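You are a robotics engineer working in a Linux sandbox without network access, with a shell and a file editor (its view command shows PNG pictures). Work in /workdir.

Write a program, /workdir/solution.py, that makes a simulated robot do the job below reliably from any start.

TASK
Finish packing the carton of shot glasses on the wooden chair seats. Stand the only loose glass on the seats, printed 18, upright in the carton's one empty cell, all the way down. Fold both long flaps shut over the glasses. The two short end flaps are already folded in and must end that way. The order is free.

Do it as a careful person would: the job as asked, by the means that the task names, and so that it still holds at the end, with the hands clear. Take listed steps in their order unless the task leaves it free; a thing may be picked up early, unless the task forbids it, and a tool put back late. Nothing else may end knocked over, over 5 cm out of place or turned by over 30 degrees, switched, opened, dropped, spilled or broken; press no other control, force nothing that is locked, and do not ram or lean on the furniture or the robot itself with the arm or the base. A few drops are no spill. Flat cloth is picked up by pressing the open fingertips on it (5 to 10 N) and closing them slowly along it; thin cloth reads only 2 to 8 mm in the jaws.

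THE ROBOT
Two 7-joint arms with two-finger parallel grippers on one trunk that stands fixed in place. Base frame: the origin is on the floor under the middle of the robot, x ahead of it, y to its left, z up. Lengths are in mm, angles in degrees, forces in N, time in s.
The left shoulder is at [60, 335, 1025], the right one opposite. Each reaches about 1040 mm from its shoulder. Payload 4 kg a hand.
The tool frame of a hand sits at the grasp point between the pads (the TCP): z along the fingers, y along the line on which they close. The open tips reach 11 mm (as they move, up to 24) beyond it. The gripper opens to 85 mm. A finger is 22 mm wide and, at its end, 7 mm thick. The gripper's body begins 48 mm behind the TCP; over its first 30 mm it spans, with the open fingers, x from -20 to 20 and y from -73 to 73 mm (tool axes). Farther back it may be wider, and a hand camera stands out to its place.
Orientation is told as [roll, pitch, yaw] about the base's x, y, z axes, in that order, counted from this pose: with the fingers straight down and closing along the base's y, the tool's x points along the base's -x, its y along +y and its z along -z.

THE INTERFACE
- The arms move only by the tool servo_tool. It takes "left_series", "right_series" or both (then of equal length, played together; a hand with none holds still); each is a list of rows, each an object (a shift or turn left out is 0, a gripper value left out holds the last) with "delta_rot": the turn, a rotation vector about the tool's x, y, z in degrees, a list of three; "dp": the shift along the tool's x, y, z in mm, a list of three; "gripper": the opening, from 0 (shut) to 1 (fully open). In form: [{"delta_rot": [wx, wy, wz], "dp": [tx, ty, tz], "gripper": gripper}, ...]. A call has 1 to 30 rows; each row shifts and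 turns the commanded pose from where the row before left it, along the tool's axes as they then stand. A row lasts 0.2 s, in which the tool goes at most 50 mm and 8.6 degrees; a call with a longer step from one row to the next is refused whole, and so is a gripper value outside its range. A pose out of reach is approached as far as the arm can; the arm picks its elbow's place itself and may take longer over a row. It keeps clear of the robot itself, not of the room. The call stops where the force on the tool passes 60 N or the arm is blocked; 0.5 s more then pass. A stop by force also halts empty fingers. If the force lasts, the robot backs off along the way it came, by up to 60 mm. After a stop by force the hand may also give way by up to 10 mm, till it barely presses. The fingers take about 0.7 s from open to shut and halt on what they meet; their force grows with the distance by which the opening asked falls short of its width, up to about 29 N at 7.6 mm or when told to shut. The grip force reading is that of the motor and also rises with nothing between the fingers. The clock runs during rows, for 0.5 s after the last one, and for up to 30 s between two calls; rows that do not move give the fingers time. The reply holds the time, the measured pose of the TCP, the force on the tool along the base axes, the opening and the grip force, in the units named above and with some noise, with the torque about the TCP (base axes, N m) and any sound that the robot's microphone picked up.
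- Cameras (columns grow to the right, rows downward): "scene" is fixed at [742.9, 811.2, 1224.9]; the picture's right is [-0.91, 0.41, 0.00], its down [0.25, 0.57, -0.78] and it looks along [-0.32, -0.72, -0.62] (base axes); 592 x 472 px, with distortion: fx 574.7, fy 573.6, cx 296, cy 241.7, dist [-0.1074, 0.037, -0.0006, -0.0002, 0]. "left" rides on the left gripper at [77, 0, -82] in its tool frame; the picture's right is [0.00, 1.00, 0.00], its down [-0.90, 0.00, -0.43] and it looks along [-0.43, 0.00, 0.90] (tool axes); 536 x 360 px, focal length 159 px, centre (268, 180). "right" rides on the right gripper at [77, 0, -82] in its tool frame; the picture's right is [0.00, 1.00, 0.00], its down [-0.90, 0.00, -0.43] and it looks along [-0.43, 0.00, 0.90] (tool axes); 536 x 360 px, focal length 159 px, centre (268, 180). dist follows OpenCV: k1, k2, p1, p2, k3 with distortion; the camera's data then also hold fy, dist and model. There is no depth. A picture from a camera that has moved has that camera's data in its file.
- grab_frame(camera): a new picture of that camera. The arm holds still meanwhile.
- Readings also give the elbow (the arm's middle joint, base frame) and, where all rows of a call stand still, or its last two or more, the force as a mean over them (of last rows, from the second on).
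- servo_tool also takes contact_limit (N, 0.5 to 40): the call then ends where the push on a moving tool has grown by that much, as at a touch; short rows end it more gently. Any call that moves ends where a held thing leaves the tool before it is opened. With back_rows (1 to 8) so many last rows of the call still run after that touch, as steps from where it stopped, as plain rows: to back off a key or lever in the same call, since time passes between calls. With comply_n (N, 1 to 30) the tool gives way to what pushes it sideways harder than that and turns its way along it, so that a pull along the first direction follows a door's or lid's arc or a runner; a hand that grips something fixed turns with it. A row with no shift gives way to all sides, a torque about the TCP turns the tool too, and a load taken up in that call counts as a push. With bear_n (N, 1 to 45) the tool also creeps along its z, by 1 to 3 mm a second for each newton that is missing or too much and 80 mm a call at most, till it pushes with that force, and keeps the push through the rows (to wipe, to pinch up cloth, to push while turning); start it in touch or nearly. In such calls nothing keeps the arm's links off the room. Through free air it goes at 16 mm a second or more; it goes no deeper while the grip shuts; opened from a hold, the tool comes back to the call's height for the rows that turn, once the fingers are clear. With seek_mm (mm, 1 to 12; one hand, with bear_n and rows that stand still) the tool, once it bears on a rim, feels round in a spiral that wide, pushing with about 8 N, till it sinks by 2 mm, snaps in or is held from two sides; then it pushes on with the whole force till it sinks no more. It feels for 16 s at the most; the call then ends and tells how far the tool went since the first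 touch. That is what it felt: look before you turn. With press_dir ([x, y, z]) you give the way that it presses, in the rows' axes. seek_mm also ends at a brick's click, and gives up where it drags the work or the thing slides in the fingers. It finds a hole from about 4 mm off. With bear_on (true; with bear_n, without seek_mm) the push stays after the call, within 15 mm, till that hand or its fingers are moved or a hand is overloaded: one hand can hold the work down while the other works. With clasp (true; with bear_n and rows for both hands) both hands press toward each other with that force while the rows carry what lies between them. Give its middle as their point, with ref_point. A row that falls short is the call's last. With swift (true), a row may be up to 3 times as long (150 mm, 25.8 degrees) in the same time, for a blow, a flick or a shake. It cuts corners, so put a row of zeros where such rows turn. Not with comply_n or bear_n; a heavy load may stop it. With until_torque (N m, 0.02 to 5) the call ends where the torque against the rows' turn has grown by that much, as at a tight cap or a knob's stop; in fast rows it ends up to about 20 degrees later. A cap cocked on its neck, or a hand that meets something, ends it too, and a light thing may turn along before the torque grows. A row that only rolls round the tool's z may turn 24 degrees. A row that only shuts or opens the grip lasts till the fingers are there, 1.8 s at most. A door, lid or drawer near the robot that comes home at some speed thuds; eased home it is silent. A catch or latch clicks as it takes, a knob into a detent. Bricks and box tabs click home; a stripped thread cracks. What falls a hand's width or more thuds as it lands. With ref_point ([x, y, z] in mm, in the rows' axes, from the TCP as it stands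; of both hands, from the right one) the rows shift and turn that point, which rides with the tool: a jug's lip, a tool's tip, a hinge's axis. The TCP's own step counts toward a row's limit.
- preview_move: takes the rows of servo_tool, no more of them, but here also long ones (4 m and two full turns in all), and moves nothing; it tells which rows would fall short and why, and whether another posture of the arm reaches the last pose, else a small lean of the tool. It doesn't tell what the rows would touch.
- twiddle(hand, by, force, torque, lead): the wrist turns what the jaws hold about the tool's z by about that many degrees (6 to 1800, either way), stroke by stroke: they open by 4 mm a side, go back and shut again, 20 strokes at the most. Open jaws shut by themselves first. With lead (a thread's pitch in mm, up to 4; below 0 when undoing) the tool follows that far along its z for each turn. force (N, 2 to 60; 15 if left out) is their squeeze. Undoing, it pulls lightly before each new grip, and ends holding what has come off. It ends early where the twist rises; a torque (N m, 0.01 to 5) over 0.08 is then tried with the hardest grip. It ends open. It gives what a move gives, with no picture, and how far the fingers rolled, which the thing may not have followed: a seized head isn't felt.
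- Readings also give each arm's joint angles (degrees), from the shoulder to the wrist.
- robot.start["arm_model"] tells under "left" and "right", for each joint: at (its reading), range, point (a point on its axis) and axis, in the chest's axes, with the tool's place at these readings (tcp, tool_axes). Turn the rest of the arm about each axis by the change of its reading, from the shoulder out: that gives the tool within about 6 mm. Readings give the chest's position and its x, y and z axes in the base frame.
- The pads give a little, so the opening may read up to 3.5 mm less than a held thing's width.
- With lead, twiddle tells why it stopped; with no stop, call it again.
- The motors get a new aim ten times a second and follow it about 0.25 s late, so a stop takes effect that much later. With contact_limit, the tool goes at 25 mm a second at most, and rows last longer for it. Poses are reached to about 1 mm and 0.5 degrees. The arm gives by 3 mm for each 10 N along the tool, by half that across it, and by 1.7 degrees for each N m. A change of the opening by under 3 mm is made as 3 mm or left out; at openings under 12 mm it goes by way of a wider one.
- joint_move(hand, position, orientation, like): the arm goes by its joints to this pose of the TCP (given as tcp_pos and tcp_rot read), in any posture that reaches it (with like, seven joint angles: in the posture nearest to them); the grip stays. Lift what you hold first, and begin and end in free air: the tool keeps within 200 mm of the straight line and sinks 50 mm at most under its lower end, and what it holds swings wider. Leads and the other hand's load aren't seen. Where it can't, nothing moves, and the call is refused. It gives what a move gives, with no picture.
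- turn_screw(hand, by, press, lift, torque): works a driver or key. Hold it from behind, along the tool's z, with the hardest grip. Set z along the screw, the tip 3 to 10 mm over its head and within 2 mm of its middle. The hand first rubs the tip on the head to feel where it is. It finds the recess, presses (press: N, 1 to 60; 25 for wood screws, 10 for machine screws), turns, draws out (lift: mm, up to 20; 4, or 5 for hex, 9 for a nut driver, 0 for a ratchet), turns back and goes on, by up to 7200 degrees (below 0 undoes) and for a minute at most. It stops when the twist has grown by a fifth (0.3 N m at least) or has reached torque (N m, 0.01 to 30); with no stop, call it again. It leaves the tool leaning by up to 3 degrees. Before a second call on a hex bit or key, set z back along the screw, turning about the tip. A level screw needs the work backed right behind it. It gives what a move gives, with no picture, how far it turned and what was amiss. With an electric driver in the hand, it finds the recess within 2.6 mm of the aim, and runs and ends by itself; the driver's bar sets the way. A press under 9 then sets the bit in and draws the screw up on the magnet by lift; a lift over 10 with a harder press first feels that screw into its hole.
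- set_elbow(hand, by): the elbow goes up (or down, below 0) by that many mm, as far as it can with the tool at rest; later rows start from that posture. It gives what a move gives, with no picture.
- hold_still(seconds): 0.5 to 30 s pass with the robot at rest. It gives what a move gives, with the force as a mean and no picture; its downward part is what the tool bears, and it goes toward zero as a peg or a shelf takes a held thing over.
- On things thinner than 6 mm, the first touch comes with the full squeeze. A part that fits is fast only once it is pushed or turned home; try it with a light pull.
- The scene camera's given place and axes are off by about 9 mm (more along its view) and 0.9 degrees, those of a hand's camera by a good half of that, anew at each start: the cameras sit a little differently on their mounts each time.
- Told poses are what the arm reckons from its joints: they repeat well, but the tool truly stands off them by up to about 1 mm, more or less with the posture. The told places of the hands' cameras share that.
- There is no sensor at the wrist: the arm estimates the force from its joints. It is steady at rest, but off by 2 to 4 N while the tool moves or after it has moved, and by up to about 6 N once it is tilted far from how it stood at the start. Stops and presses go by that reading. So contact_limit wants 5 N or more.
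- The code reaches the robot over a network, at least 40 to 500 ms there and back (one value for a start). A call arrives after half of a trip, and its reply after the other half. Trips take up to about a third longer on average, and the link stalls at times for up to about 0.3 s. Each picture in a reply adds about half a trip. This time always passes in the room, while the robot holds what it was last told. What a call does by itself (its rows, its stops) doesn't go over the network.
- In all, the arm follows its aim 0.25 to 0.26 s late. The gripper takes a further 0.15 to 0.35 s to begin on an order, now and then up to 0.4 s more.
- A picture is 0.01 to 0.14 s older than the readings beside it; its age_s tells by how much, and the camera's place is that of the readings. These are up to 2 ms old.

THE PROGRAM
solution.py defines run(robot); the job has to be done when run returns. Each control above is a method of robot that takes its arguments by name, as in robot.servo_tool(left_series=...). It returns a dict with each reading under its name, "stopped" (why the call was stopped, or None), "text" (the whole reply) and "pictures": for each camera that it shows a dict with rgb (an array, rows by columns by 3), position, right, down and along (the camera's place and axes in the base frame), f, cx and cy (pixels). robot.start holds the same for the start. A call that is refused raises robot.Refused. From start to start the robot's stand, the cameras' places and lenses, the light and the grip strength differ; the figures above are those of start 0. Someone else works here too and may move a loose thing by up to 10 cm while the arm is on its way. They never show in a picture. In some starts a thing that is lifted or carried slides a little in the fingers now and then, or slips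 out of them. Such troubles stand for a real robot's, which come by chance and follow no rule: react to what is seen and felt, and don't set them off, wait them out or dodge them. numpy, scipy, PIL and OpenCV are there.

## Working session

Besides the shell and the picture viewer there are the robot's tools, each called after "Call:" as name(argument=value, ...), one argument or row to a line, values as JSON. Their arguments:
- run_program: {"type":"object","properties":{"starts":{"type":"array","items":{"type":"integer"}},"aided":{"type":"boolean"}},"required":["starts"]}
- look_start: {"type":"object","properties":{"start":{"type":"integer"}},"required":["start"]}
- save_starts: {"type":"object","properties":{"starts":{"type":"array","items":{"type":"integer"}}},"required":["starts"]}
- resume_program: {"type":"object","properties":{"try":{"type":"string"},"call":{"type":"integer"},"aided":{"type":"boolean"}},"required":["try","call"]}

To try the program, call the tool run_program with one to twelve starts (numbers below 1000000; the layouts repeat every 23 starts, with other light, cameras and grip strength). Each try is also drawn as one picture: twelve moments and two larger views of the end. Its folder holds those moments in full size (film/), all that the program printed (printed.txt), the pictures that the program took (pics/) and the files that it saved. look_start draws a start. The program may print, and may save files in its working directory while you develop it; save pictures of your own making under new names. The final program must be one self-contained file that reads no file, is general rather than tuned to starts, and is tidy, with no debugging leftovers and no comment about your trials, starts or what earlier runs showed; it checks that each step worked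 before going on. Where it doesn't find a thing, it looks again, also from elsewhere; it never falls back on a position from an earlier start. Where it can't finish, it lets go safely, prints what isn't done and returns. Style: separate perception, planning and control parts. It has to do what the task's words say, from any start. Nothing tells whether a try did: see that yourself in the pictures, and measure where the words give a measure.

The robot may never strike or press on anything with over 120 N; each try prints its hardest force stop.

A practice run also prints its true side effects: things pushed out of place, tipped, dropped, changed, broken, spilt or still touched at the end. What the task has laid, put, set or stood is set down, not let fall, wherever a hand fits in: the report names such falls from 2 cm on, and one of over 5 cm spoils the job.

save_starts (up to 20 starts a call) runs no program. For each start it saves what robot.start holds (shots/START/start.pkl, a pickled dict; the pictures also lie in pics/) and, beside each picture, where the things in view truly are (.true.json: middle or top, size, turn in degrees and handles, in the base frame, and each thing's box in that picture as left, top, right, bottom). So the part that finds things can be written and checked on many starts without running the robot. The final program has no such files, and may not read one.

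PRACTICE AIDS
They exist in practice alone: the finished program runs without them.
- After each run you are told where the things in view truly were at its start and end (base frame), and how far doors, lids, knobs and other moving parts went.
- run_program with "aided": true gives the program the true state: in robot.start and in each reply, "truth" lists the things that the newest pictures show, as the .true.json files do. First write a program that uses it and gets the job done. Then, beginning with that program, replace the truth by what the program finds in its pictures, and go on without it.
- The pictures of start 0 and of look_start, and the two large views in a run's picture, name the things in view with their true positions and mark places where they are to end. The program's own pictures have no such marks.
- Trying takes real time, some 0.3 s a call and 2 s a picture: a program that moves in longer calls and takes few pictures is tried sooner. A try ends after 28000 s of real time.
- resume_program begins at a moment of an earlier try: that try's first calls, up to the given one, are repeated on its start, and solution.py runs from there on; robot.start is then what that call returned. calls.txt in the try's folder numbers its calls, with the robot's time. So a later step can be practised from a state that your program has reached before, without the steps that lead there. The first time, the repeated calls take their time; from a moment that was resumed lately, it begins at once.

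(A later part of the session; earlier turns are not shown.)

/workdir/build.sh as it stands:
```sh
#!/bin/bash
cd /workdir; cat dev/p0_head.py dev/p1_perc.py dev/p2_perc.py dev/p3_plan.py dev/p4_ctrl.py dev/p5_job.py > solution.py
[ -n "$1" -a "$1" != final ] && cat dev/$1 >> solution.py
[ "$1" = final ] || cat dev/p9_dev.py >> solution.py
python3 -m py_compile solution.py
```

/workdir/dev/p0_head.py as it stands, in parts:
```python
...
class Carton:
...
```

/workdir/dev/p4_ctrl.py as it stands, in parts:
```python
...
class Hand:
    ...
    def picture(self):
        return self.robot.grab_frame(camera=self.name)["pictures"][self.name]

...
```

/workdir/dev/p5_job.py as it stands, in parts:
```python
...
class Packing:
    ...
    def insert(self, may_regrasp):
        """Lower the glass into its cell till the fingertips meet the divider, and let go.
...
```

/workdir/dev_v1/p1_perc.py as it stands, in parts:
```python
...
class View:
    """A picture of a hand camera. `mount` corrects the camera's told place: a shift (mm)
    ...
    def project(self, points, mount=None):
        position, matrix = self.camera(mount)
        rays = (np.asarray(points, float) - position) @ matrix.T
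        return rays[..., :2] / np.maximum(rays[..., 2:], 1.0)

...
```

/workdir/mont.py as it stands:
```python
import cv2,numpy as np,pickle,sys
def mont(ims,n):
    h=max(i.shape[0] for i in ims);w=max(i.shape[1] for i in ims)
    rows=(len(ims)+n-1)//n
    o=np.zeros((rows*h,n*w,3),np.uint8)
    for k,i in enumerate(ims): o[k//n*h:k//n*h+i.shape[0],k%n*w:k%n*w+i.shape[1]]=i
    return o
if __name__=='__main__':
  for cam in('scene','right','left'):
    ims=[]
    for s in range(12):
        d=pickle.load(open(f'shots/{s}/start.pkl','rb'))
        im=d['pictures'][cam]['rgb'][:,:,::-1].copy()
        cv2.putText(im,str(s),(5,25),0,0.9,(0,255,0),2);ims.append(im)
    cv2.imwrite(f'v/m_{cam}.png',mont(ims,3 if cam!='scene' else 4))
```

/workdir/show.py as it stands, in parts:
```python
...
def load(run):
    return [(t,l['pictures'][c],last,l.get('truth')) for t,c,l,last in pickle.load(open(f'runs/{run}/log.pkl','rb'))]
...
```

Call:
run_program(
  starts=[0,1,3,4,5,6,7,8,9,10,11,12],
  aided=true,
)

```text
start 0: the program ran to its end; ended at 74 s after 48 calls; force stops 0; side effects: none; picture: runs/013_start0/film.png
truly, at the start (base frame, mm): glass middle [490.0, -250.0, 413.0], turned 180.0 degrees; carton b wide flap middle [540.0, -32.0, 499.0], turned to 112.0 degrees (shut 0.0, open 170.0); carton b narrow flap middle [540.0, 166.0, 483.0], turned to 112.0 degrees (shut 0.0, open 170.0); ring light head middle [652.0, -385.0, 813.0], turned to 0.0 degrees (shut -55.0, open 8.0); carton b near dust flap middle [449.0, 70.0, 450.0], turned to -0.0 degrees (shut 0.0, open 125.0); glass middle [458.0, 125.0, 416.0], turned 120.0 degrees; glass middle [513.0, 125.0, 416.0], turned 37.0 degrees; glass middle [568.0, 125.0, 416.0],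 turned -109.0 degrees; glass middle [458.0, 70.0, 416.0], turned -144.0 degrees; divider middle [540.0, 70.0, 413.0], turned 180.0 degrees; glass middle [623.0, 125.0, 416.0], turned 33.0 degrees; carton b far dust flap middle [631.0, 70.0, 450.0], turned to -0.0 degrees (shut 0.0, open 125.0); carton middle [540.0, 70.0, 416.0], turned 180.0 degrees; glass middle [568.0, 70.0, 416.0], turned -118.0 degrees; smallest bag pack middle [733.0, 275.0, 438.0]; short bag pack middle [720.0, 270.0, 422.0], turned -94.0 degrees
truly, at the end (base frame, mm): glass middle [505.0, 22.0, 478.0], turned 156.0 degrees; carton B second row middle cell top [513.0, 70.0, 385.0], turned 180.0 degrees; carton b wide flap middle [540.0, -32.0, 499.0], turned to 112.0 degrees (shut 0.0, open 170.0); carton b narrow flap middle [540.0, 166.0, 483.0], turned to 112.0 degrees (shut 0.0, open 170.0); carton b near dust flap middle [449.0, 70.0, 450.0], turned to -0.0 degrees (shut 0.0, open 125.0); glass middle [513.0, 15.0, 416.0], turned -173.0 degrees; carton b far dust flap middle [631.0, 70.0, 450.0], turned to -0.0 degrees (shut 0.0, open 125.0); glass middle [568.0, 15.0, 416.0], turned -115.0 degrees; divider middle [540.0, 70.0, 413.0], turned 180.0 degrees; glass middle [458.0, 15.0, 416.0], turned -18.0 degrees; glass middle [568.0, 70.0, 416.0], turned -118.0 degrees; carton middle [540.0, 70.0, 416.0], turned 180.0 degrees; glass middle [623.0, 15.0, 416.0], turned -33.0 degrees; glass middle [458.0, 70.0, 416.0], turned -144.0 degrees; glass middle [623.0, 70.0, 416.0], turned 96.0 degrees; glass middle [513.0, 125.0, 416.0], turned 37.0 degrees
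truly, parts that move: carton b wide flap turns from 0 (shut) to 170 (open) degrees: 112 at the start, 112 to 112 on the way, 112 at the end; carton b narrow flap turns from 0 (shut) to 170 (open) degrees: 112 at the start, 112 to 112 on the way, 112 at the end; ring light head turns from -55 (shut) to 8 (open) degrees: 0 at the start, 0 to 0 on the way, 0 at the end; carton b near dust flap turns from 0 (shut) to 125 (open) degrees: -0 at the start, -0 to -0 on the way, -0 at the end; carton b far dust flap turns from 0 (shut) to 125 (open) degrees: -0 at the start, -0 to -0 on the way, -0 at the end; ring light power button slides from 0 (shut) to 2 (open) mm: -0 at the start, -0 to -0 on the way, -0 at the end
drop at -66
glass [-35. -48.  28.] 478.0 tilt 0 yaw 156.0

start 1: the program ran to its end; ended at 63 s after 48 calls; force stops 0; side effects: glass was dropped, not set down; picture: runs/013_start1/film.png
truly, at the start (base frame, mm): glass middle [440.0, -200.0, 413.0], turned 180.0 degrees; carton B second row middle cell top [463.0, 120.0, 385.0], turned 180.0 degrees; carton b wide flap middle [490.0, 18.0, 499.0], turned to 112.0 degrees (shut 0.0, open 170.0); carton b narrow flap middle [490.0, 216.0, 483.0], turned to 112.0 degrees (shut 0.0, open 170.0); ring light head middle [602.0, -335.0, 813.0], turned to 0.0 degrees (shut -55.0, open 8.0); right wooden chair middle [610.0, -239.0, 495.0], turned 178.0 degrees; ring light middle [628.0, -309.0, 556.0], turned 180.0 degrees; carton b near dust flap middle [399.0, 120.0, 450.0], turned to -0.0 degrees (shut 0.0, open 125.0); glass middle [463.0, 175.0, 416.0], turned 37.0 degrees; glass middle [408.0, 175.0, 416.0], turned 120.0 degrees; glass middle [518.0, 175.0, 416.0], turned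 -109.0 degrees; carton b far dust flap middle [581.0, 120.0, 450.0], turned to -0.0 degrees (shut 0.0, open 125.0); glass middle [573.0, 175.0, 416.0], turned 33.0 degrees; divider middle [490.0, 120.0, 413.0], turned 180.0 degrees; ring light power button middle [584.0, -322.0, 406.0], slid to -0.0 (shut 0.0, open 2.0); glass middle [408.0, 120.0, 416.0], turned -144.0 degrees
truly, at the end (base frame, mm): glass middle [445.0, -95.0, 413.0], turned -180.0 degrees; carton B second row middle cell top [463.0, 120.0, 385.0], turned 180.0 degrees; carton b wide flap middle [490.0, 18.0, 499.0], turned to 112.0 degrees (shut 0.0, open 170.0); carton b narrow flap middle [490.0, 216.0, 483.0], turned to 112.0 degrees (shut 0.0, open 170.0); carton b near dust flap middle [399.0, 120.0, 450.0], turned to -0.0 degrees (shut 0.0, open 125.0); glass middle [463.0, 65.0, 416.0], turned -173.0 degrees; carton b far dust flap middle [581.0, 120.0, 450.0], turned to -0.0 degrees (shut 0.0, open 125.0); glass middle [518.0, 65.0, 416.0], turned -115.0 degrees; divider middle [490.0, 120.0, 413.0], turned 180.0 degrees; glass middle [408.0, 65.0, 416.0], turned -18.0 degrees; glass middle [518.0, 120.0, 416.0], turned -118.0 degrees; carton middle [490.0, 120.0, 416.0], turned 180.0 degrees; glass middle [573.0, 65.0, 416.0], turned -33.0 degrees; glass middle [408.0, 120.0, 416.0], turned -144.0 degrees; glass middle [573.0, 120.0, 416.0], turned 96.0 degrees; glass middle [463.0, 175.0, 416.0], turned 37.0 degrees
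truly, parts that move: carton b wide flap turns from 0 (shut) to 170 (open) degrees: 112 at the start, 112 to 112 on the way, 112 at the end; carton b narrow flap turns from 0 (shut) to 170 (open) degrees: 112 at the start, 112 to 112 on the way, 112 at the end; ring light head turns from -55 (shut) to 8 (open) degrees: 0 at the start, 0 to 0 on the way, 0 at the end; carton b near dust flap turns from 0 (shut) to 125 (open) degrees: -0 at the start, -0 to -0 on the way, -0 at the end; carton b far dust flap turns from 0 (shut) to 125 (open) degrees: -0 at the start, -0 to -0 on the way, -0 at the end; ring light power button slides from 0 (shut) to 2 (open) mm: -0 at the start, -0 to -0 on the way, -0 at the end
drop at -239
glass [ -47. -214.  -38.] 413.0 tilt 0 yaw -180.0

start 3: the program ran to its end; ended at 60 s after 48 calls; force stops 0; side effects: none; picture: runs/013_start3/film.png
truly, at the start (base frame, mm): glass middle [490.0, -250.0, 413.0], turned 180.0 degrees; carton B second row middle cell top [513.0, 70.0, 385.0], turned 180.0 degrees; carton b wide flap middle [540.0, -32.0, 499.0], turned to 112.0 degrees (shut 0.0, open 170.0); carton b narrow flap middle [540.0, 166.0, 483.0], turned to 112.0 degrees (shut 0.0, open 170.0); ring light head middle [652.0, -385.0, 813.0], turned to 0.0 degrees (shut -55.0, open 8.0); carton b near dust flap middle [449.0, 70.0, 450.0], turned to -0.0 degrees (shut 0.0, open 125.0); glass middle [513.0, 125.0, 416.0], turned 37.0 degrees; glass middle [458.0, 125.0, 416.0], turned 120.0 degrees; glass middle [568.0, 125.0, 416.0], turned -109.0 degrees; carton b far dust flap middle [631.0, 70.0, 450.0], turned to -0.0 degrees (shut 0.0, open 125.0); divider middle [540.0, 70.0, 413.0], turned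 180.0 degrees; glass middle [458.0, 70.0, 416.0], turned -144.0 degrees; glass middle [623.0, 125.0, 416.0], turned 33.0 degrees; glass middle [568.0, 70.0, 416.0], turned -118.0 degrees; carton middle [540.0, 70.0, 416.0], turned 180.0 degrees; glass middle [623.0, 70.0, 416.0], turned 96.0 degrees
truly, at the end (base frame, mm): glass middle [513.0, 8.0, 473.0], turned 175.0 degrees; carton B second row middle cell top [513.0, 70.0, 385.0], turned 180.0 degrees; carton b wide flap middle [540.0, -60.0, 470.0], turned to 159.1 degrees (shut 0.0, open 170.0); carton b narrow flap middle [540.0, 166.0, 483.0], turned to 112.0 degrees (shut 0.0, open 170.0); carton b near dust flap middle [449.0, 70.0, 450.0], turned to -0.0 degrees (shut 0.0, open 125.0); glass middle [513.0, 16.0, 417.0], turned -171.0 degrees; carton b far dust flap middle [631.0, 70.0, 450.0], turned to -0.0 degrees (shut 0.0, open 125.0); glass middle [568.0, 15.0, 416.0], turned -115.0 degrees; divider middle [541.0, 71.0, 413.0], turned 180.0 degrees; glass middle [458.0, 15.0, 416.0], turned -18.0 degrees; glass middle [568.0, 70.0, 416.0], turned -118.0 degrees; carton middle [540.0, 70.0, 416.0], turned 180.0 degrees; glass middle [623.0, 15.0, 416.0], turned -33.0 degrees; glass middle [458.0, 70.0, 416.0], turned -144.0 degrees; glass middle [623.0, 70.0, 416.0], turned 96.0 degrees; glass middle [513.0, 125.0, 416.0], turned 37.0 degrees
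truly, parts that move: carton b wide flap turns from 0 (shut) to 170 (open) degrees: 112 at the start, 112 to 159.1 on the way, 159.1 at the end; carton b narrow flap turns from 0 (shut) to 170 (open) degrees: 112 at the start, 112 to 112 on the way, 112 at the end; ring light head turns from -55 (shut) to 8 (open) degrees: 0 at the start, 0 to 0 on the way, 0 at the end; carton b near dust flap turns from 0 (shut) to 125 (open) degrees: -0 at the start, -0 to -0 on the way, -0 at the end; carton b far dust flap turns from 0 (shut) to 125 (open) degrees: -0 at the start, -0 to -0 on the way, -0 at the end; ring light power button slides from 0 (shut) to 2 (open) mm: -0 at the start, -0 to -0 on the way, -0 at the end
drop at -111
glass [-27. -63.  23.] 473.0 tilt 104 yaw 175.0
glass [-27. -55. -33.] 417.0 tilt 3 yaw -171.0

start 4: the program ran to its end; ended at 75 s after 48 calls; force stops 0; side effects: glass was dropped, not set down; picture: runs/013_start4/film.png
truly, at the start (base frame, mm): glass middle [440.0, -200.0, 413.0], turned 180.0 degrees; carton B second row middle cell top [463.0, 120.0, 385.0], turned 180.0 degrees; carton b wide flap middle [490.0, 18.0, 499.0], turned to 112.0 degrees (shut 0.0, open 170.0); carton b narrow flap middle [490.0, 216.0, 483.0], turned to 112.0 degrees (shut 0.0, open 170.0); ring light head middle [602.0, -335.0, 813.0], turned to 0.0 degrees (shut -55.0, open 8.0); smallest bag pack middle [683.0, 325.0, 438.0]; short bag pack middle [670.0, 320.0, 422.0], turned -94.0 degrees; medium bag pack middle [660.0, 317.0, 406.0], turned -88.0 degrees; long bag pack middle [656.0, 315.0, 390.0], turned -92.0 degrees; right wooden chair middle [610.0, -239.0, 495.0], turned 178.0 degrees; left wooden chair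 middle [628.0, 184.0, 495.0], turned 178.0 degrees; ring light middle [628.0, -309.0, 556.0], turned 180.0 degrees; glass middle [518.0, 175.0, 416.0], turned -109.0 degrees; glass middle [573.0, 175.0, 416.0], turned 33.0 degrees; glass middle [463.0, 175.0, 416.0], turned 37.0 degrees; carton b far dust flap middle [581.0, 120.0, 450.0], turned to -0.0 degrees (shut 0.0, open 125.0)
truly, at the end (base frame, mm): glass middle [456.0, 125.0, 455.0], turned 159.0 degrees; carton B second row middle cell top [463.0, 120.0, 385.0], turned 180.0 degrees; carton b wide flap middle [490.0, 18.0, 499.0], turned to 112.0 degrees (shut 0.0, open 170.0); carton b narrow flap middle [490.0, 216.0, 483.0], turned to 112.0 degrees (shut 0.0, open 170.0); carton b near dust flap middle [399.0, 120.0, 450.0], turned to -0.0 degrees (shut 0.0, open 125.0); glass middle [463.0, 64.0, 416.0], turned -173.0 degrees; carton b far dust flap middle [581.0, 120.0, 450.0], turned to -0.0 degrees (shut 0.0, open 125.0); glass middle [518.0, 65.0, 416.0], turned -115.0 degrees; divider middle [489.0, 119.0, 413.0], turned 180.0 degrees; glass middle [408.0, 65.0, 416.0], turned -18.0 degrees; glass middle [518.0, 120.0, 416.0], turned -118.0 degrees; carton middle [490.0, 120.0, 416.0], turned 180.0 degrees; glass middle [573.0, 65.0, 416.0], turned -33.0 degrees; glass middle [408.0, 120.0, 416.0], turned -144.0 degrees; glass middle [573.0, 120.0, 416.0], turned 96.0 degrees; glass middle [463.0, 176.0, 416.0], turned 37.0 degrees
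truly, parts that move: carton b wide flap turns from 0 (shut) to 170 (open) degrees: 112 at the start, 112 to 112 on the way, 112 at the end; carton b narrow flap turns from 0 (shut) to 170 (open) degrees: 112 at the start, 112 to 112 on the way, 112 at the end; ring light head turns from -55 (shut) to 8 (open) degrees: 0 at the start, 0 to 0 on the way, 0 at the end; carton b far dust flap turns from 0 (shut) to 125 (open) degrees: -0 at the start, -0 to -0 on the way, -0 at the end; carton b near dust flap turns from 0 (shut) to 125 (open) degrees: -0 at the start, -0 to -0 on the way, -0 at the end; ring light power button slides from 0 (shut) to 2 (open) mm: -0 at the start, -0 to -0 on the way, -0 at the end
drop at -48
glass [-34.   5.   4.] 455.0 tilt 46 yaw 159.0

start 5: the program ran to its end; ended at 74 s after 50 calls; force stops 0; side effects: none; picture: runs/013_start5/film.png
truly, at the start (base frame, mm): glass middle [490.0, -200.0, 413.0], turned 180.0 degrees; carton B second row middle cell top [513.0, 120.0, 385.0], turned 180.0 degrees; carton b wide flap middle [540.0, 18.0, 499.0], turned to 112.0 degrees (shut 0.0, open 170.0); carton b narrow flap middle [540.0, 216.0, 483.0], turned to 112.0 degrees (shut 0.0, open 170.0); ring light head middle [652.0, -335.0, 813.0], turned to 0.0 degrees (shut -55.0, open 8.0); carton b near dust flap middle [449.0, 120.0, 450.0], turned to -0.0 degrees (shut 0.0, open 125.0); glass middle [458.0, 175.0, 416.0], turned 120.0 degrees; glass middle [513.0, 175.0, 416.0], turned 37.0 degrees; glass middle [568.0, 175.0, 416.0], turned -109.0 degrees; carton b far dust flap middle [631.0, 120.0, 450.0], turned to -0.0 degrees (shut 0.0, open 125.0); glass middle [458.0, 120.0, 416.0], turned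 -144.0 degrees; divider middle [540.0, 120.0, 413.0], turned 180.0 degrees; glass middle [568.0, 120.0, 416.0], turned -118.0 degrees; carton middle [540.0, 120.0, 416.0], turned 180.0 degrees; glass middle [623.0, 175.0, 416.0], turned 33.0 degrees; glass middle [513.0, 65.0, 416.0], turned -173.0 degrees
truly, at the end (base frame, mm): glass middle [479.0, -121.0, 413.0], turned -178.0 degrees; carton B second row middle cell top [513.0, 120.0, 385.0], turned 180.0 degrees; carton b wide flap middle [540.0, 18.0, 499.0], turned to 112.0 degrees (shut 0.0, open 170.0); carton b narrow flap middle [540.0, 216.0, 483.0], turned to 112.0 degrees (shut 0.0, open 170.0); carton b near dust flap middle [449.0, 120.0, 450.0], turned to -0.0 degrees (shut 0.0, open 125.0); glass middle [513.0, 65.0, 416.0], turned -173.0 degrees; carton b far dust flap middle [631.0, 120.0, 450.0], turned to -0.0 degrees (shut 0.0, open 125.0); glass middle [568.0, 65.0, 416.0], turned -115.0 degrees; divider middle [540.0, 120.0, 413.0], turned 180.0 degrees; glass middle [458.0, 65.0, 416.0], turned -18.0 degrees; glass middle [568.0, 120.0, 416.0], turned -118.0 degrees; carton middle [540.0, 120.0, 416.0], turned 180.0 degrees; glass middle [623.0, 65.0, 416.0], turned -33.0 degrees; glass middle [458.0, 120.0, 416.0], turned -144.0 degrees; glass middle [623.0, 120.0, 416.0], turned 96.0 degrees; glass middle [513.0, 175.0, 416.0], turned 37.0 degrees
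truly, parts that move: carton b wide flap turns from 0 (shut) to 170 (open) degrees: 112 at the start, 112 to 112 on the way, 112 at the end; carton b narrow flap turns from 0 (shut) to 170 (open) degrees: 112 at the start, 112 to 112 on the way, 112 at the end; ring light head turns from -55 (shut) to 8 (open) degrees: 0 at the start, 0 to 0 on the way, 0 at the end; carton b near dust flap turns from 0 (shut) to 125 (open) degrees: -0 at the start, -0 to -0 on the way, -0 at the end; carton b far dust flap turns from 0 (shut) to 125 (open) degrees: -0 at the start, -0 to -0 on the way, -0 at the end; ring light power button slides from 0 (shut) to 2 (open) mm: -0 at the start, -0 to -0 on the way, -0 at the end
drop at -195
REAL SLIP stopped in row 8 (right hand): the held thing left the tool; the commanded pose is now the measured one
glass [ -61. -241.  -38.] 413.0 tilt 0 yaw -178.0

start 6: the program ran to its end; ended at 81 s after 51 calls; force stops 0; side effects: glass was dropped, not set down; picture: runs/013_start6/film.png
truly, at the start (base frame, mm): glass middle [490.0, -250.0, 413.0], turned 180.0 degrees; carton B second row middle cell top [513.0, 70.0, 385.0], turned 180.0 degrees; carton b wide flap middle [540.0, -32.0, 499.0], turned to 112.0 degrees (shut 0.0, open 170.0); carton b narrow flap middle [540.0, 166.0, 483.0], turned to 112.0 degrees (shut 0.0, open 170.0); glass middle [513.0, 15.0, 416.0], turned -173.0 degrees; glass middle [568.0, 15.0, 416.0], turned -115.0 degrees; glass middle [458.0, 15.0, 416.0], turned -18.0 degrees; carton b near dust flap middle [449.0, 70.0, 450.0], turned to -0.0 degrees (shut 0.0, open 125.0); glass middle [623.0, 15.0, 416.0], turned -33.0 degrees; carton b far dust flap middle [631.0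, 70.0, 450.0], turned to -0.0 degrees (shut 0.0, open 125.0); right wooden chair middle [660.0, -289.0, 495.0], turned 178.0 degrees; divider middle [540.0, 70.0, 413.0], turned 180.0 degrees; glass middle [568.0, 70.0, 416.0], turned -118.0 degrees; carton middle [540.0, 70.0, 416.0], turned 180.0 degrees; glass middle [458.0, 70.0, 416.0], turned -144.0 degrees; glass middle [623.0, 70.0, 416.0], turned 96.0 degrees
truly, at the end (base frame, mm): glass middle [493.0, -144.0, 413.0], turned -169.0 degrees; carton B second row middle cell top [513.0, 70.0, 385.0], turned 180.0 degrees; carton b wide flap middle [540.0, -32.0, 499.0], turned to 112.0 degrees (shut 0.0, open 170.0); carton b narrow flap middle [540.0, 166.0, 483.0], turned to 112.0 degrees (shut 0.0, open 170.0); carton b near dust flap middle [449.0, 70.0, 450.0], turned to -0.0 degrees (shut 0.0, open 125.0); glass middle [513.0, 15.0, 416.0], turned -173.0 degrees; carton b far dust flap middle [631.0, 70.0, 450.0], turned to -0.0 degrees (shut 0.0, open 125.0); glass middle [568.0, 15.0, 416.0], turned -115.0 degrees; divider middle [540.0, 70.0, 413.0], turned 180.0 degrees; glass middle [458.0, 15.0, 416.0], turned -18.0 degrees; glass middle [568.0, 70.0, 416.0], turned -118.0 degrees; carton middle [540.0, 70.0, 416.0], turned 180.0 degrees; glass middle [623.0, 15.0, 416.0], turned -33.0 degrees; glass middle [458.0, 70.0, 416.0], turned -144.0 degrees; glass middle [623.0, 70.0, 416.0], turned 96.0 degrees; glass middle [513.0, 125.0, 416.0], turned 37.0 degrees
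truly, parts that move: carton b wide flap turns from 0 (shut) to 170 (open) degrees: 112 at the start, 112 to 112 on the way, 112 at the end; carton b narrow flap turns from 0 (shut) to 170 (open) degrees: 112 at the start, 112 to 112 on the way, 112 at the end; carton b near dust flap turns from 0 (shut) to 125 (open) degrees: -0 at the start, -0 to -0 on the way, -0 at the end; carton b far dust flap turns from 0 (shut) to 125 (open) degrees: -0 at the start, -0 to -0 on the way, -0 at the end; ring light power button slides from 0 (shut) to 2 (open) mm: -0 at the start, -0 to -0 on the way, -0 at the end
drop at -227
glass [ -47. -214.  -38.] 413.0 tilt 0 yaw -169.0

start 7: the program ran to its end; ended at 64 s after 48 calls; force stops 0; side effects: none; picture: runs/013_start7/film.png
truly, at the start (base frame, mm): glass middle [440.0, -200.0, 413.0], turned 180.0 degrees; carton B second row middle cell top [463.0, 120.0, 385.0], turned 180.0 degrees; carton b wide flap middle [490.0, 18.0, 499.0], turned to 112.0 degrees (shut 0.0, open 170.0); carton b narrow flap middle [490.0, 216.0, 483.0], turned to 112.0 degrees (shut 0.0, open 170.0); ring light head middle [602.0, -335.0, 813.0], turned to 0.0 degrees (shut -55.0, open 8.0); smallest bag pack middle [683.0, 325.0, 438.0]; short bag pack middle [670.0, 320.0, 422.0], turned -94.0 degrees; medium bag pack middle [660.0, 317.0, 406.0], turned -88.0 degrees; right wooden chair middle [610.0, -239.0, 495.0], turned 178.0 degrees; long bag pack middle [656.0, 315.0, 390.0], turned -92.0 degrees; ring light middle [628.0, -309.0, 556.0], turned 180.0 degrees; glass middle [518.0, 65.0, 416.0], turned -115.0 degrees; glass middle [518.0, 175.0, 416.0], turned -109.0 degrees; glass middle [573.0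, 65.0, 416.0], turned -33.0 degrees; carton b far dust flap middle [581.0, 120.0, 450.0], turned to -0.0 degrees (shut 0.0, open 125.0); glass middle [573.0, 175.0, 416.0], turned 33.0 degrees
truly, at the end (base frame, mm): glass middle [458.0, 54.0, 473.0], turned 174.0 degrees; carton B second row middle cell top [463.0, 120.0, 385.0], turned 180.0 degrees; carton b wide flap middle [490.0, -12.0, 464.0], turned to 165.8 degrees (shut 0.0, open 170.0); carton b narrow flap middle [490.0, 216.0, 483.0], turned to 112.0 degrees (shut 0.0, open 170.0); carton b near dust flap middle [399.0, 120.0, 450.0], turned to -0.0 degrees (shut 0.0, open 125.0); glass middle [460.0, 65.0, 416.0], turned -173.0 degrees; carton b far dust flap middle [581.0, 120.0, 450.0], turned to -0.0 degrees (shut 0.0, open 125.0); glass middle [518.0, 65.0, 416.0], turned -115.0 degrees; divider middle [489.0, 120.0, 413.0], turned 180.0 degrees; glass middle [408.0, 65.0, 416.0], turned -18.0 degrees; glass middle [518.0, 120.0, 416.0], turned -118.0 degrees; carton middle [490.0, 120.0, 416.0], turned 180.0 degrees; glass middle [573.0, 65.0, 416.0], turned -33.0 degrees; glass middle [408.0, 120.0, 416.0], turned -144.0 degrees; glass middle [573.0, 120.0, 416.0], turned 96.0 degrees; glass middle [463.0, 175.0, 416.0], turned 37.0 degrees
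truly, parts that move: carton b wide flap turns from 0 (shut) to 170 (open) degrees: 112 at the start, 112 to 165.8 on the way, 165.8 at the end; carton b narrow flap turns from 0 (shut) to 170 (open) degrees: 112 at the start, 112 to 112 on the way, 112 at the end; ring light head turns from -55 (shut) to 8 (open) degrees: 0 at the start, 0 to 0 on the way, 0 at the end; carton b far dust flap turns from 0 (shut) to 125 (open) degrees: -0 at the start, -0 to -0 on the way, -0 at the end; ring light power button slides from 0 (shut) to 2 (open) mm: -0 at the start, -0 to -0 on the way, -0 at the end; carton b near dust flap turns from 0 (shut) to 125 (open) degrees: -0 at the start, -0 to -0 on the way, -0 at the end
drop at -83
glass [-32. -66.  22.] 473.0 tilt 104 yaw 174.0

start 8: the program ran to its end; ended at 65 s after 48 calls; force stops 0; side effects: glass was dropped, not set down; picture: runs/013_start8/film.png
truly, at the start (base frame, mm): glass middle [490.0, -200.0, 413.0], turned 180.0 degrees; carton B second row middle cell top [513.0, 120.0, 385.0], turned 180.0 degrees; carton b wide flap middle [540.0, 18.0, 499.0], turned to 112.0 degrees (shut 0.0, open 170.0); carton b narrow flap middle [540.0, 216.0, 483.0], turned to 112.0 degrees (shut 0.0, open 170.0); ring light head middle [652.0, -335.0, 813.0], turned to 0.0 degrees (shut -55.0, open 8.0); carton b near dust flap middle [449.0, 120.0, 450.0], turned to -0.0 degrees (shut 0.0, open 125.0); glass middle [458.0, 175.0, 416.0], turned 120.0 degrees; glass middle [513.0, 175.0, 416.0], turned 37.0 degrees; glass middle [568.0, 175.0, 416.0], turned -109.0 degrees; glass middle [458.0, 120.0, 416.0], turned -144.0 degrees; divider middle [540.0, 120.0, 413.0], turned 180.0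 degrees; carton b far dust flap middle [631.0, 120.0, 450.0], turned to -0.0 degrees (shut 0.0, open 125.0); carton middle [540.0, 120.0, 416.0], turned 180.0 degrees; glass middle [568.0, 120.0, 416.0], turned -118.0 degrees; glass middle [623.0, 175.0, 416.0], turned 33.0 degrees; glass middle [458.0, 65.0, 416.0], turned -18.0 degrees
truly, at the end (base frame, mm): glass middle [499.0, -40.0, 413.0], turned 168.0 degrees; carton B second row middle cell top [513.0, 120.0, 385.0], turned 180.0 degrees; carton b wide flap middle [540.0, 18.0, 499.0], turned to 112.0 degrees (shut 0.0, open 170.0); carton b narrow flap middle [540.0, 216.0, 483.0], turned to 112.0 degrees (shut 0.0, open 170.0); carton b near dust flap middle [449.0, 120.0, 450.0], turned to -0.0 degrees (shut 0.0, open 125.0); glass middle [513.0, 65.0, 416.0], turned -173.0 degrees; carton b far dust flap middle [631.0, 120.0, 450.0], turned to -0.0 degrees (shut 0.0, open 125.0); glass middle [568.0, 65.0, 416.0], turned -115.0 degrees; divider middle [540.0, 120.0, 413.0], turned 180.0 degrees; glass middle [458.0, 65.0, 416.0], turned -18.0 degrees; glass middle [568.0, 120.0, 416.0], turned -118.0 degrees; carton middle [540.0, 120.0, 416.0], turned 180.0 degrees; glass middle [623.0, 65.0, 416.0], turned -33.0 degrees; glass middle [458.0, 120.0, 416.0], turned -144.0 degrees; glass middle [623.0, 120.0, 416.0], turned 96.0 degrees; glass middle [513.0, 175.0, 416.0], turned 37.0 degrees
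truly, parts that move: carton b wide flap turns from 0 (shut) to 170 (open) degrees: 112 at the start, 112 to 112 on the way, 112 at the end; carton b narrow flap turns from 0 (shut) to 170 (open) degrees: 112 at the start, 112 to 112 on the way, 112 at the end; ring light head turns from -55 (shut) to 8 (open) degrees: 0 at the start, 0 to 0 on the way, 0 at the end; carton b near dust flap turns from 0 (shut) to 125 (open) degrees: -0 at the start, -0 to -0 on the way, -0 at the end; carton b far dust flap turns from 0 (shut) to 125 (open) degrees: -0 at the start, -0 to -0 on the way, -0 at the end; ring light power button slides from 0 (shut) to 2 (open) mm: -0 at the start, -0 to -0 on the way, -0 at the end
drop at -170
glass [ -42. -160.  -38.] 413.0 tilt 0 yaw 168.0

start 9: the program ran to its end; ended at 66 s after 48 calls; force stops 0; side effects: glass was dropped, not set down; picture: runs/013_start9/film.png
truly, at the start (base frame, mm): glass middle [490.0, -250.0, 413.0], turned 180.0 degrees; carton B second row middle cell top [513.0, 70.0, 385.0], turned 180.0 degrees; carton b wide flap middle [540.0, -32.0, 499.0], turned to 112.0 degrees (shut 0.0, open 170.0); carton b narrow flap middle [540.0, 166.0, 483.0], turned to 112.0 degrees (shut 0.0, open 170.0); ring light head middle [652.0, -385.0, 813.0], turned to 0.0 degrees (shut -55.0, open 8.0); glass middle [513.0, 15.0, 416.0], turned -173.0 degrees; glass middle [568.0, 15.0, 416.0], turned -115.0 degrees; glass middle [458.0, 15.0, 416.0], turned -18.0 degrees; carton b near dust flap middle [449.0, 70.0, 450.0], turned to -0.0 degrees (shut 0.0, open 125.0); right wooden chair middle [660.0, -289.0, 495.0], turned 178.0 degrees; glass middle [623.0, 15.0, 416.0], turned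 -33.0 degrees; carton b far dust flap middle [631.0, 70.0, 450.0], turned to -0.0 degrees (shut 0.0, open 125.0); divider middle [540.0, 70.0, 413.0], turned 180.0 degrees; glass middle [568.0, 70.0, 416.0], turned -118.0 degrees; ring light middle [678.0, -359.0, 556.0], turned 180.0 degrees; glass middle [458.0, 70.0, 416.0], turned -144.0 degrees
truly, at the end (base frame, mm): glass middle [506.0, -149.0, 413.0], turned -155.0 degrees; carton B second row middle cell top [513.0, 70.0, 385.0], turned 180.0 degrees; carton b wide flap middle [540.0, -33.0, 498.0], turned to 112.1 degrees (shut 0.0, open 170.0); carton b narrow flap middle [540.0, 166.0, 483.0], turned to 112.0 degrees (shut 0.0, open 170.0); carton b near dust flap middle [449.0, 70.0, 450.0], turned to -0.0 degrees (shut 0.0, open 125.0); glass middle [513.0, 15.0, 416.0], turned -173.0 degrees; carton b far dust flap middle [631.0, 70.0, 450.0], turned to -0.0 degrees (shut 0.0, open 125.0); glass middle [568.0, 15.0, 416.0], turned -115.0 degrees; divider middle [540.0, 70.0, 413.0], turned 180.0 degrees; glass middle [458.0, 15.0, 416.0], turned -18.0 degrees; glass middle [568.0, 70.0, 416.0], turned -118.0 degrees; carton middle [540.0, 70.0, 416.0], turned 180.0 degrees; glass middle [623.0, 15.0, 416.0], turned -33.0 degrees; glass middle [458.0, 70.0, 416.0], turned -144.0 degrees; glass middle [623.0, 70.0, 416.0], turned 96.0 degrees; glass middle [513.0, 125.0, 416.0], turned 37.0 degrees
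truly, parts that move: carton b wide flap turns from 0 (shut) to 170 (open) degrees: 112 at the start, 112 to 112.1 on the way, 112.1 at the end; carton b narrow flap turns from 0 (shut) to 170 (open) degrees: 112 at the start, 112 to 112 on the way, 112 at the end; ring light head turns from -55 (shut) to 8 (open) degrees: 0 at the start, 0 to 0 on the way, 0 at the end; carton b near dust flap turns from 0 (shut) to 125 (open) degrees: -0 at the start, -0 to -0 on the way, -0 at the end; carton b far dust flap turns from 0 (shut) to 125 (open) degrees: -0 at the start, -0 to -0 on the way, -0 at the end
drop at -146
glass [ -34. -219.  -38.] 413.0 tilt 180 yaw -155.0

start 10: the program ran to its end; ended at 68 s after 48 calls; force stops 0; side effects: none; picture: runs/013_start10/film.png
truly, at the start (base frame, mm): glass middle [440.0, -200.0, 413.0], turned 180.0 degrees; carton B second row middle cell top [463.0, 120.0, 385.0], turned 180.0 degrees; carton b wide flap middle [490.0, 18.0, 499.0], turned to 112.0 degrees (shut 0.0, open 170.0); carton b narrow flap middle [490.0, 216.0, 483.0], turned to 112.0 degrees (shut 0.0, open 170.0); ring light head middle [602.0, -335.0, 813.0], turned to 0.0 degrees (shut -55.0, open 8.0); glass middle [463.0, 175.0, 416.0], turned 37.0 degrees; smallest bag pack middle [683.0, 325.0, 438.0]; glass middle [518.0, 175.0, 416.0], turned -109.0 degrees; carton b near dust flap middle [399.0, 120.0, 450.0], turned to -0.0 degrees (shut 0.0, open 125.0); glass middle [408.0, 175.0, 416.0], turned 120.0 degrees; short bag pack middle [670.0, 320.0, 422.0], turned -94.0 degrees; glass middle [573.0, 175.0, 416.0], turned 33.0 degrees; carton b far dust flap middle [581.0, 120.0, 450.0], turned to -0.0 degrees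 (shut 0.0, open 125.0); medium bag pack middle [660.0, 317.0, 406.0], turned -88.0 degrees; right wooden chair middle [610.0, -239.0, 495.0], turned 178.0 degrees; left wooden chair middle [628.0, 184.0, 495.0], turned 178.0 degrees
truly, at the end (base frame, mm): glass middle [472.0, 58.0, 471.0], turned 157.0 degrees; carton B second row middle cell top [463.0, 120.0, 385.0], turned 180.0 degrees; carton b wide flap middle [490.0, 16.0, 498.0], turned to 114.0 degrees (shut 0.0, open 170.0); carton b narrow flap middle [490.0, 216.0, 483.0], turned to 112.0 degrees (shut 0.0, open 170.0); carton b near dust flap middle [399.0, 120.0, 450.0], turned to -0.0 degrees (shut 0.0, open 125.0); glass middle [463.0, 65.0, 416.0], turned -173.0 degrees; carton b far dust flap middle [581.0, 120.0, 450.0], turned to -0.0 degrees (shut 0.0, open 125.0); glass middle [518.0, 65.0, 416.0], turned -115.0 degrees; divider middle [490.0, 120.0, 413.0], turned 180.0 degrees; glass middle [408.0, 65.0, 416.0], turned -18.0 degrees; glass middle [518.0, 120.0, 416.0], turned -118.0 degrees; carton middle [490.0, 120.0, 416.0], turned 180.0 degrees; glass middle [573.0, 65.0, 416.0], turned -33.0 degrees; glass middle [408.0, 120.0, 416.0], turned -144.0 degrees; glass middle [573.0, 120.0, 416.0], turned 96.0 degrees; glass middle [463.0, 175.0, 416.0], turned 37.0 degrees
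truly, parts that move: carton b wide flap turns from 0 (shut) to 170 (open) degrees: 112 at the start, 112 to 114 on the way, 114 at the end; carton b narrow flap turns from 0 (shut) to 170 (open) degrees: 112 at the start, 112 to 112 on the way, 112 at the end; ring light head turns from -55 (shut) to 8 (open) degrees: 0 at the start, 0 to 0 on the way, 0 at the end; carton b near dust flap turns from 0 (shut) to 125 (open) degrees: -0 at the start, -0 to -0 on the way, -0 at the end; carton b far dust flap turns from 0 (shut) to 125 (open) degrees: -0 at the start, -0 to -0 on the way, -0 at the end; ring light power button slides from 0 (shut) to 2 (open) mm: -0 at the start, -0 to -0 on the way, -0 at the end
drop at -63
glass [-18. -63.  19.] 471.0 tilt 39 yaw 157.0

start 11: the program ran to its end; ended at 61 s after 48 calls; force stops 0; side effects: glass was dropped, not set down; picture: runs/013_start11/film.png
truly, at the start (base frame, mm): glass middle [490.0, -200.0, 413.0], turned 180.0 degrees; carton B second row middle cell top [513.0, 120.0, 385.0], turned 180.0 degrees; carton b wide flap middle [540.0, 18.0, 499.0], turned to 112.0 degrees (shut 0.0, open 170.0); carton b narrow flap middle [540.0, 216.0, 483.0], turned to 112.0 degrees (shut 0.0, open 170.0); ring light head middle [652.0, -335.0, 813.0], turned to 0.0 degrees (shut -55.0, open 8.0); right wooden chair middle [660.0, -239.0, 495.0], turned 178.0 degrees; ring light middle [678.0, -309.0, 556.0], turned 180.0 degrees; glass middle [513.0, 65.0, 416.0], turned -173.0 degrees; carton b near dust flap middle [449.0, 120.0, 450.0], turned to -0.0 degrees (shut 0.0, open 125.0); glass middle [568.0, 65.0, 416.0], turned -115.0 degrees; ring light power button middle [634.0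, -322.0, 406.0], slid to -0.0 (shut 0.0, open 2.0); glass middle [458.0, 65.0, 416.0], turned -18.0 degrees; glass middle [623.0, 65.0, 416.0], turned -33.0 degrees; glass middle [458.0, 175.0, 416.0], turned 120.0 degrees; carton b far dust flap middle [631.0, 120.0, 450.0], turned to -0.0 degrees (shut 0.0, open 125.0); glass middle [513.0, 175.0, 416.0], turned 37.0 degrees
truly, at the end (base frame, mm): glass middle [514.0, 126.0, 454.0], turned 136.0 degrees; carton B second row middle cell top [513.0, 120.0, 385.0], turned 180.0 degrees; carton b wide flap middle [540.0, 18.0, 499.0], turned to 112.0 degrees (shut 0.0, open 170.0); carton b narrow flap middle [540.0, 216.0, 483.0], turned to 112.0 degrees (shut 0.0, open 170.0); carton b near dust flap middle [449.0, 120.0, 450.0], turned to -0.0 degrees (shut 0.0, open 125.0); glass middle [513.0, 65.0, 416.0], turned -173.0 degrees; carton b far dust flap middle [631.0, 120.0, 450.0], turned to -0.0 degrees (shut 0.0, open 125.0); glass middle [568.0, 65.0, 416.0], turned -115.0 degrees; divider middle [540.0, 119.0, 413.0], turned 180.0 degrees; glass middle [458.0, 65.0, 416.0], turned -18.0 degrees; glass middle [568.0, 120.0, 416.0], turned -118.0 degrees; carton middle [540.0, 120.0, 416.0], turned 180.0 degrees; glass middle [623.0, 65.0, 416.0], turned -33.0 degrees; glass middle [458.0, 120.0, 416.0], turned -144.0 degrees; glass middle [623.0, 120.0, 416.0], turned 96.0 degrees; glass middle [513.0, 176.0, 416.0], turned 38.0 degrees
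truly, parts that move: carton b wide flap turns from 0 (shut) to 170 (open) degrees: 112 at the start, 112 to 112 on the way, 112 at the end; carton b narrow flap turns from 0 (shut) to 170 (open) degrees: 112 at the start, 112 to 112 on the way, 112 at the end; ring light head turns from -55 (shut) to 8 (open) degrees: 0 at the start, 0 to 0 on the way, 0 at the end; carton b near dust flap turns from 0 (shut) to 125 (open) degrees: -0 at the start, -0 to -0 on the way, -0 at the end; ring light power button slides from 0 (shut) to 2 (open) mm: -0 at the start, -0 to -0 on the way, -0 at the end; carton b far dust flap turns from 0 (shut) to 125 (open) degrees: -0 at the start, -0 to -0 on the way, -0 at the end
drop at -43
glass [-25.   6.   3.] 454.0 tilt 37 yaw 136.0

start 12: the program ran to its end; ended at 71 s after 48 calls; force stops 0; side effects: none; picture: runs/013_start12/film.png
truly, at the start (base frame, mm): glass middle [440.0, -200.0, 413.0], turned 180.0 degrees; carton B second row middle cell top [463.0, 120.0, 385.0], turned 180.0 degrees; carton b wide flap middle [490.0, 18.0, 499.0], turned to 112.0 degrees (shut 0.0, open 170.0); carton b narrow flap middle [490.0, 216.0, 483.0], turned to 112.0 degrees (shut 0.0, open 170.0); ring light head middle [602.0, -335.0, 813.0], turned to 0.0 degrees (shut -55.0, open 8.0); right wooden chair middle [610.0, -239.0, 495.0], turned 178.0 degrees; ring light middle [628.0, -309.0, 556.0], turned 180.0 degrees; glass middle [595.0, 650.0, 781.0], turned -85.0 degrees; glass middle [665.0, 650.0, 781.0], turned -73.0 degrees; ring light power button middle [584.0, -322.0, 406.0], slid to -0.0 (shut 0.0, open 2.0); glass middle [573.0, 65.0, 416.0], turned -33.0 degrees; carton b far dust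 flap middle [581.0, 120.0, 450.0], turned to -0.0 degrees (shut 0.0, open 125.0); glass middle [518.0, 65.0, 416.0], turned -115.0 degrees; smallest bag pack middle [683.0, 325.0, 438.0]; glass middle [463.0, 65.0, 416.0], turned -173.0 degrees; carton b near dust flap middle [399.0, 120.0, 450.0], turned to -0.0 degrees (shut 0.0, open 125.0)
truly, at the end (base frame, mm): glass middle [467.0, 57.0, 473.0], turned 155.0 degrees; carton B second row middle cell top [463.0, 120.0, 385.0], turned 180.0 degrees; carton b wide flap middle [490.0, 15.0, 497.0], turned to 115.0 degrees (shut 0.0, open 170.0); carton b narrow flap middle [490.0, 216.0, 483.0], turned to 112.0 degrees (shut 0.0, open 170.0); carton b near dust flap middle [399.0, 120.0, 450.0], turned to -0.0 degrees (shut 0.0, open 125.0); glass middle [463.0, 65.0, 416.0], turned -173.0 degrees; carton b far dust flap middle [581.0, 120.0, 450.0], turned to -0.0 degrees (shut 0.0, open 125.0); glass middle [518.0, 65.0, 416.0], turned -115.0 degrees; divider middle [490.0, 120.0, 413.0], turned 180.0 degrees; glass middle [408.0, 65.0, 416.0], turned -18.0 degrees; glass middle [518.0, 120.0, 416.0], turned -118.0 degrees; carton middle [490.0, 120.0, 416.0], turned 180.0 degrees; glass middle [573.0, 65.0, 416.0], turned -33.0 degrees; glass middle [408.0, 120.0, 416.0], turned -144.0 degrees; glass middle [573.0, 120.0, 416.0], turned 96.0 degrees; glass middle [463.0, 175.0, 416.0], turned 37.0 degrees
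truly, parts that move: carton b wide flap turns from 0 (shut) to 170 (open) degrees: 112 at the start, 112 to 115 on the way, 115 at the end; carton b narrow flap turns from 0 (shut) to 170 (open) degrees: 112 at the start, 112 to 112 on the way, 112 at the end; ring light head turns from -55 (shut) to 8 (open) degrees: 0 at the start, 0 to 0 on the way, 0 at the end; ring light power button slides from 0 (shut) to 2 (open) mm: -0 at the start, -0 to -0 on the way, -0 at the end; carton b far dust flap turns from 0 (shut) to 125 (open) degrees: -0 at the start, -0 to -0 on the way, -0 at the end; carton b near dust flap turns from 0 (shut) to 125 (open) degrees: -0 at the start, -0 to -0 on the way, -0 at the end
drop at -48
glass [-23. -63.  22.] 473.0 tilt 29 yaw 155.0
```

```bash
cd /workdir
cat > dev/load.py <<'E'
import pickle,numpy as np,cv2,sys
sys.path.insert(0,'/workdir')
src=''.join(open(f'/workdir/dev/{n}.py').read() for n in('p0_head','p1_perc','p2_perc','p3_plan'))
exec(src)
def case(s):
    d=pickle.load(open(f'/workdir/runs/013_start{s}/drop.pkl','rb'))
    d['carton']=Carton(d['top'],d['yaw'])
    d['views']=[View(p,d['mount']) for p in d['after']]
    d['old']=[View(p,d['mount']) for p in d['before']]
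    d['glass']=[g for g in d['truth'] if g['name']=='glass' and g['centre'][1]<400 and (g['tilt']>5 or abs(g['centre'][2]-416)>1.5)][0]
    return d
E
python3 - <<'E'
exec(open('/workdir/dev/load.py').read())
from mont import mont
ims=[]
for s in (0,3,4,7,10,11,12,9):
    d=case(s)
    for k in ((3,4,5,6) if s!=9 else (0,1,2,6)):
        v=d['views'][k]; c=v.project(np.array(d['glass']['centre']))
        im=cv2.getRectSubPix(v.picture['rgb'][:,:,::-1].copy(),(100,100),tuple(map(float,c)))
        im=cv2.resize(im,None,fx=2,fy=2,interpolation=cv2.INTER_CUBIC); cv2.putText(im,f'{s}/{k}',(3,15),0,0.5,(0,255,0),1); ims.append(im)
cv2.imwrite('/workdir/v/fall.png',mont(ims,8))
E
```

```text
(no output)
```

View /workdir/v/fall.png

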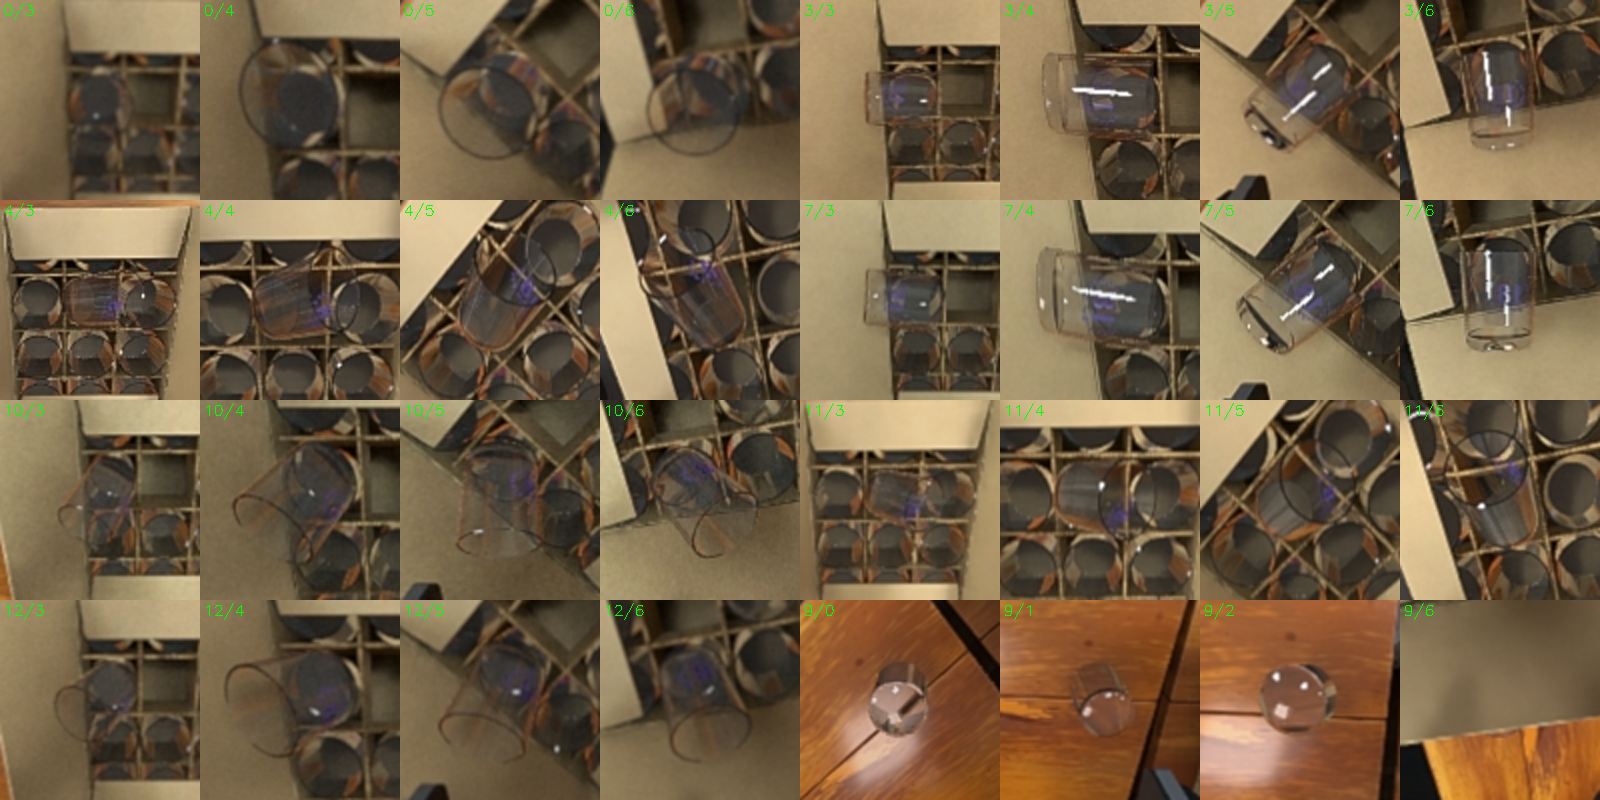

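```bash
cd /workdir && cat > dev/p8_resume.py <<'E'


# DEV ONLY: start in the middle of an earlier try
_plain=run
def run(robot):
    start=dict(robot.hold_still(seconds=0.5))
    start['pictures']={n:robot.grab_frame(camera=n)['pictures'][n] for n in('right','left')}
    class R:
        Refused=robot.Refused
        def __getattr__(s,n): return start if n=='start' else getattr(robot,n)
    _plain(R())
E
./build.sh p8_resume.py
```

```text
(no output)
```

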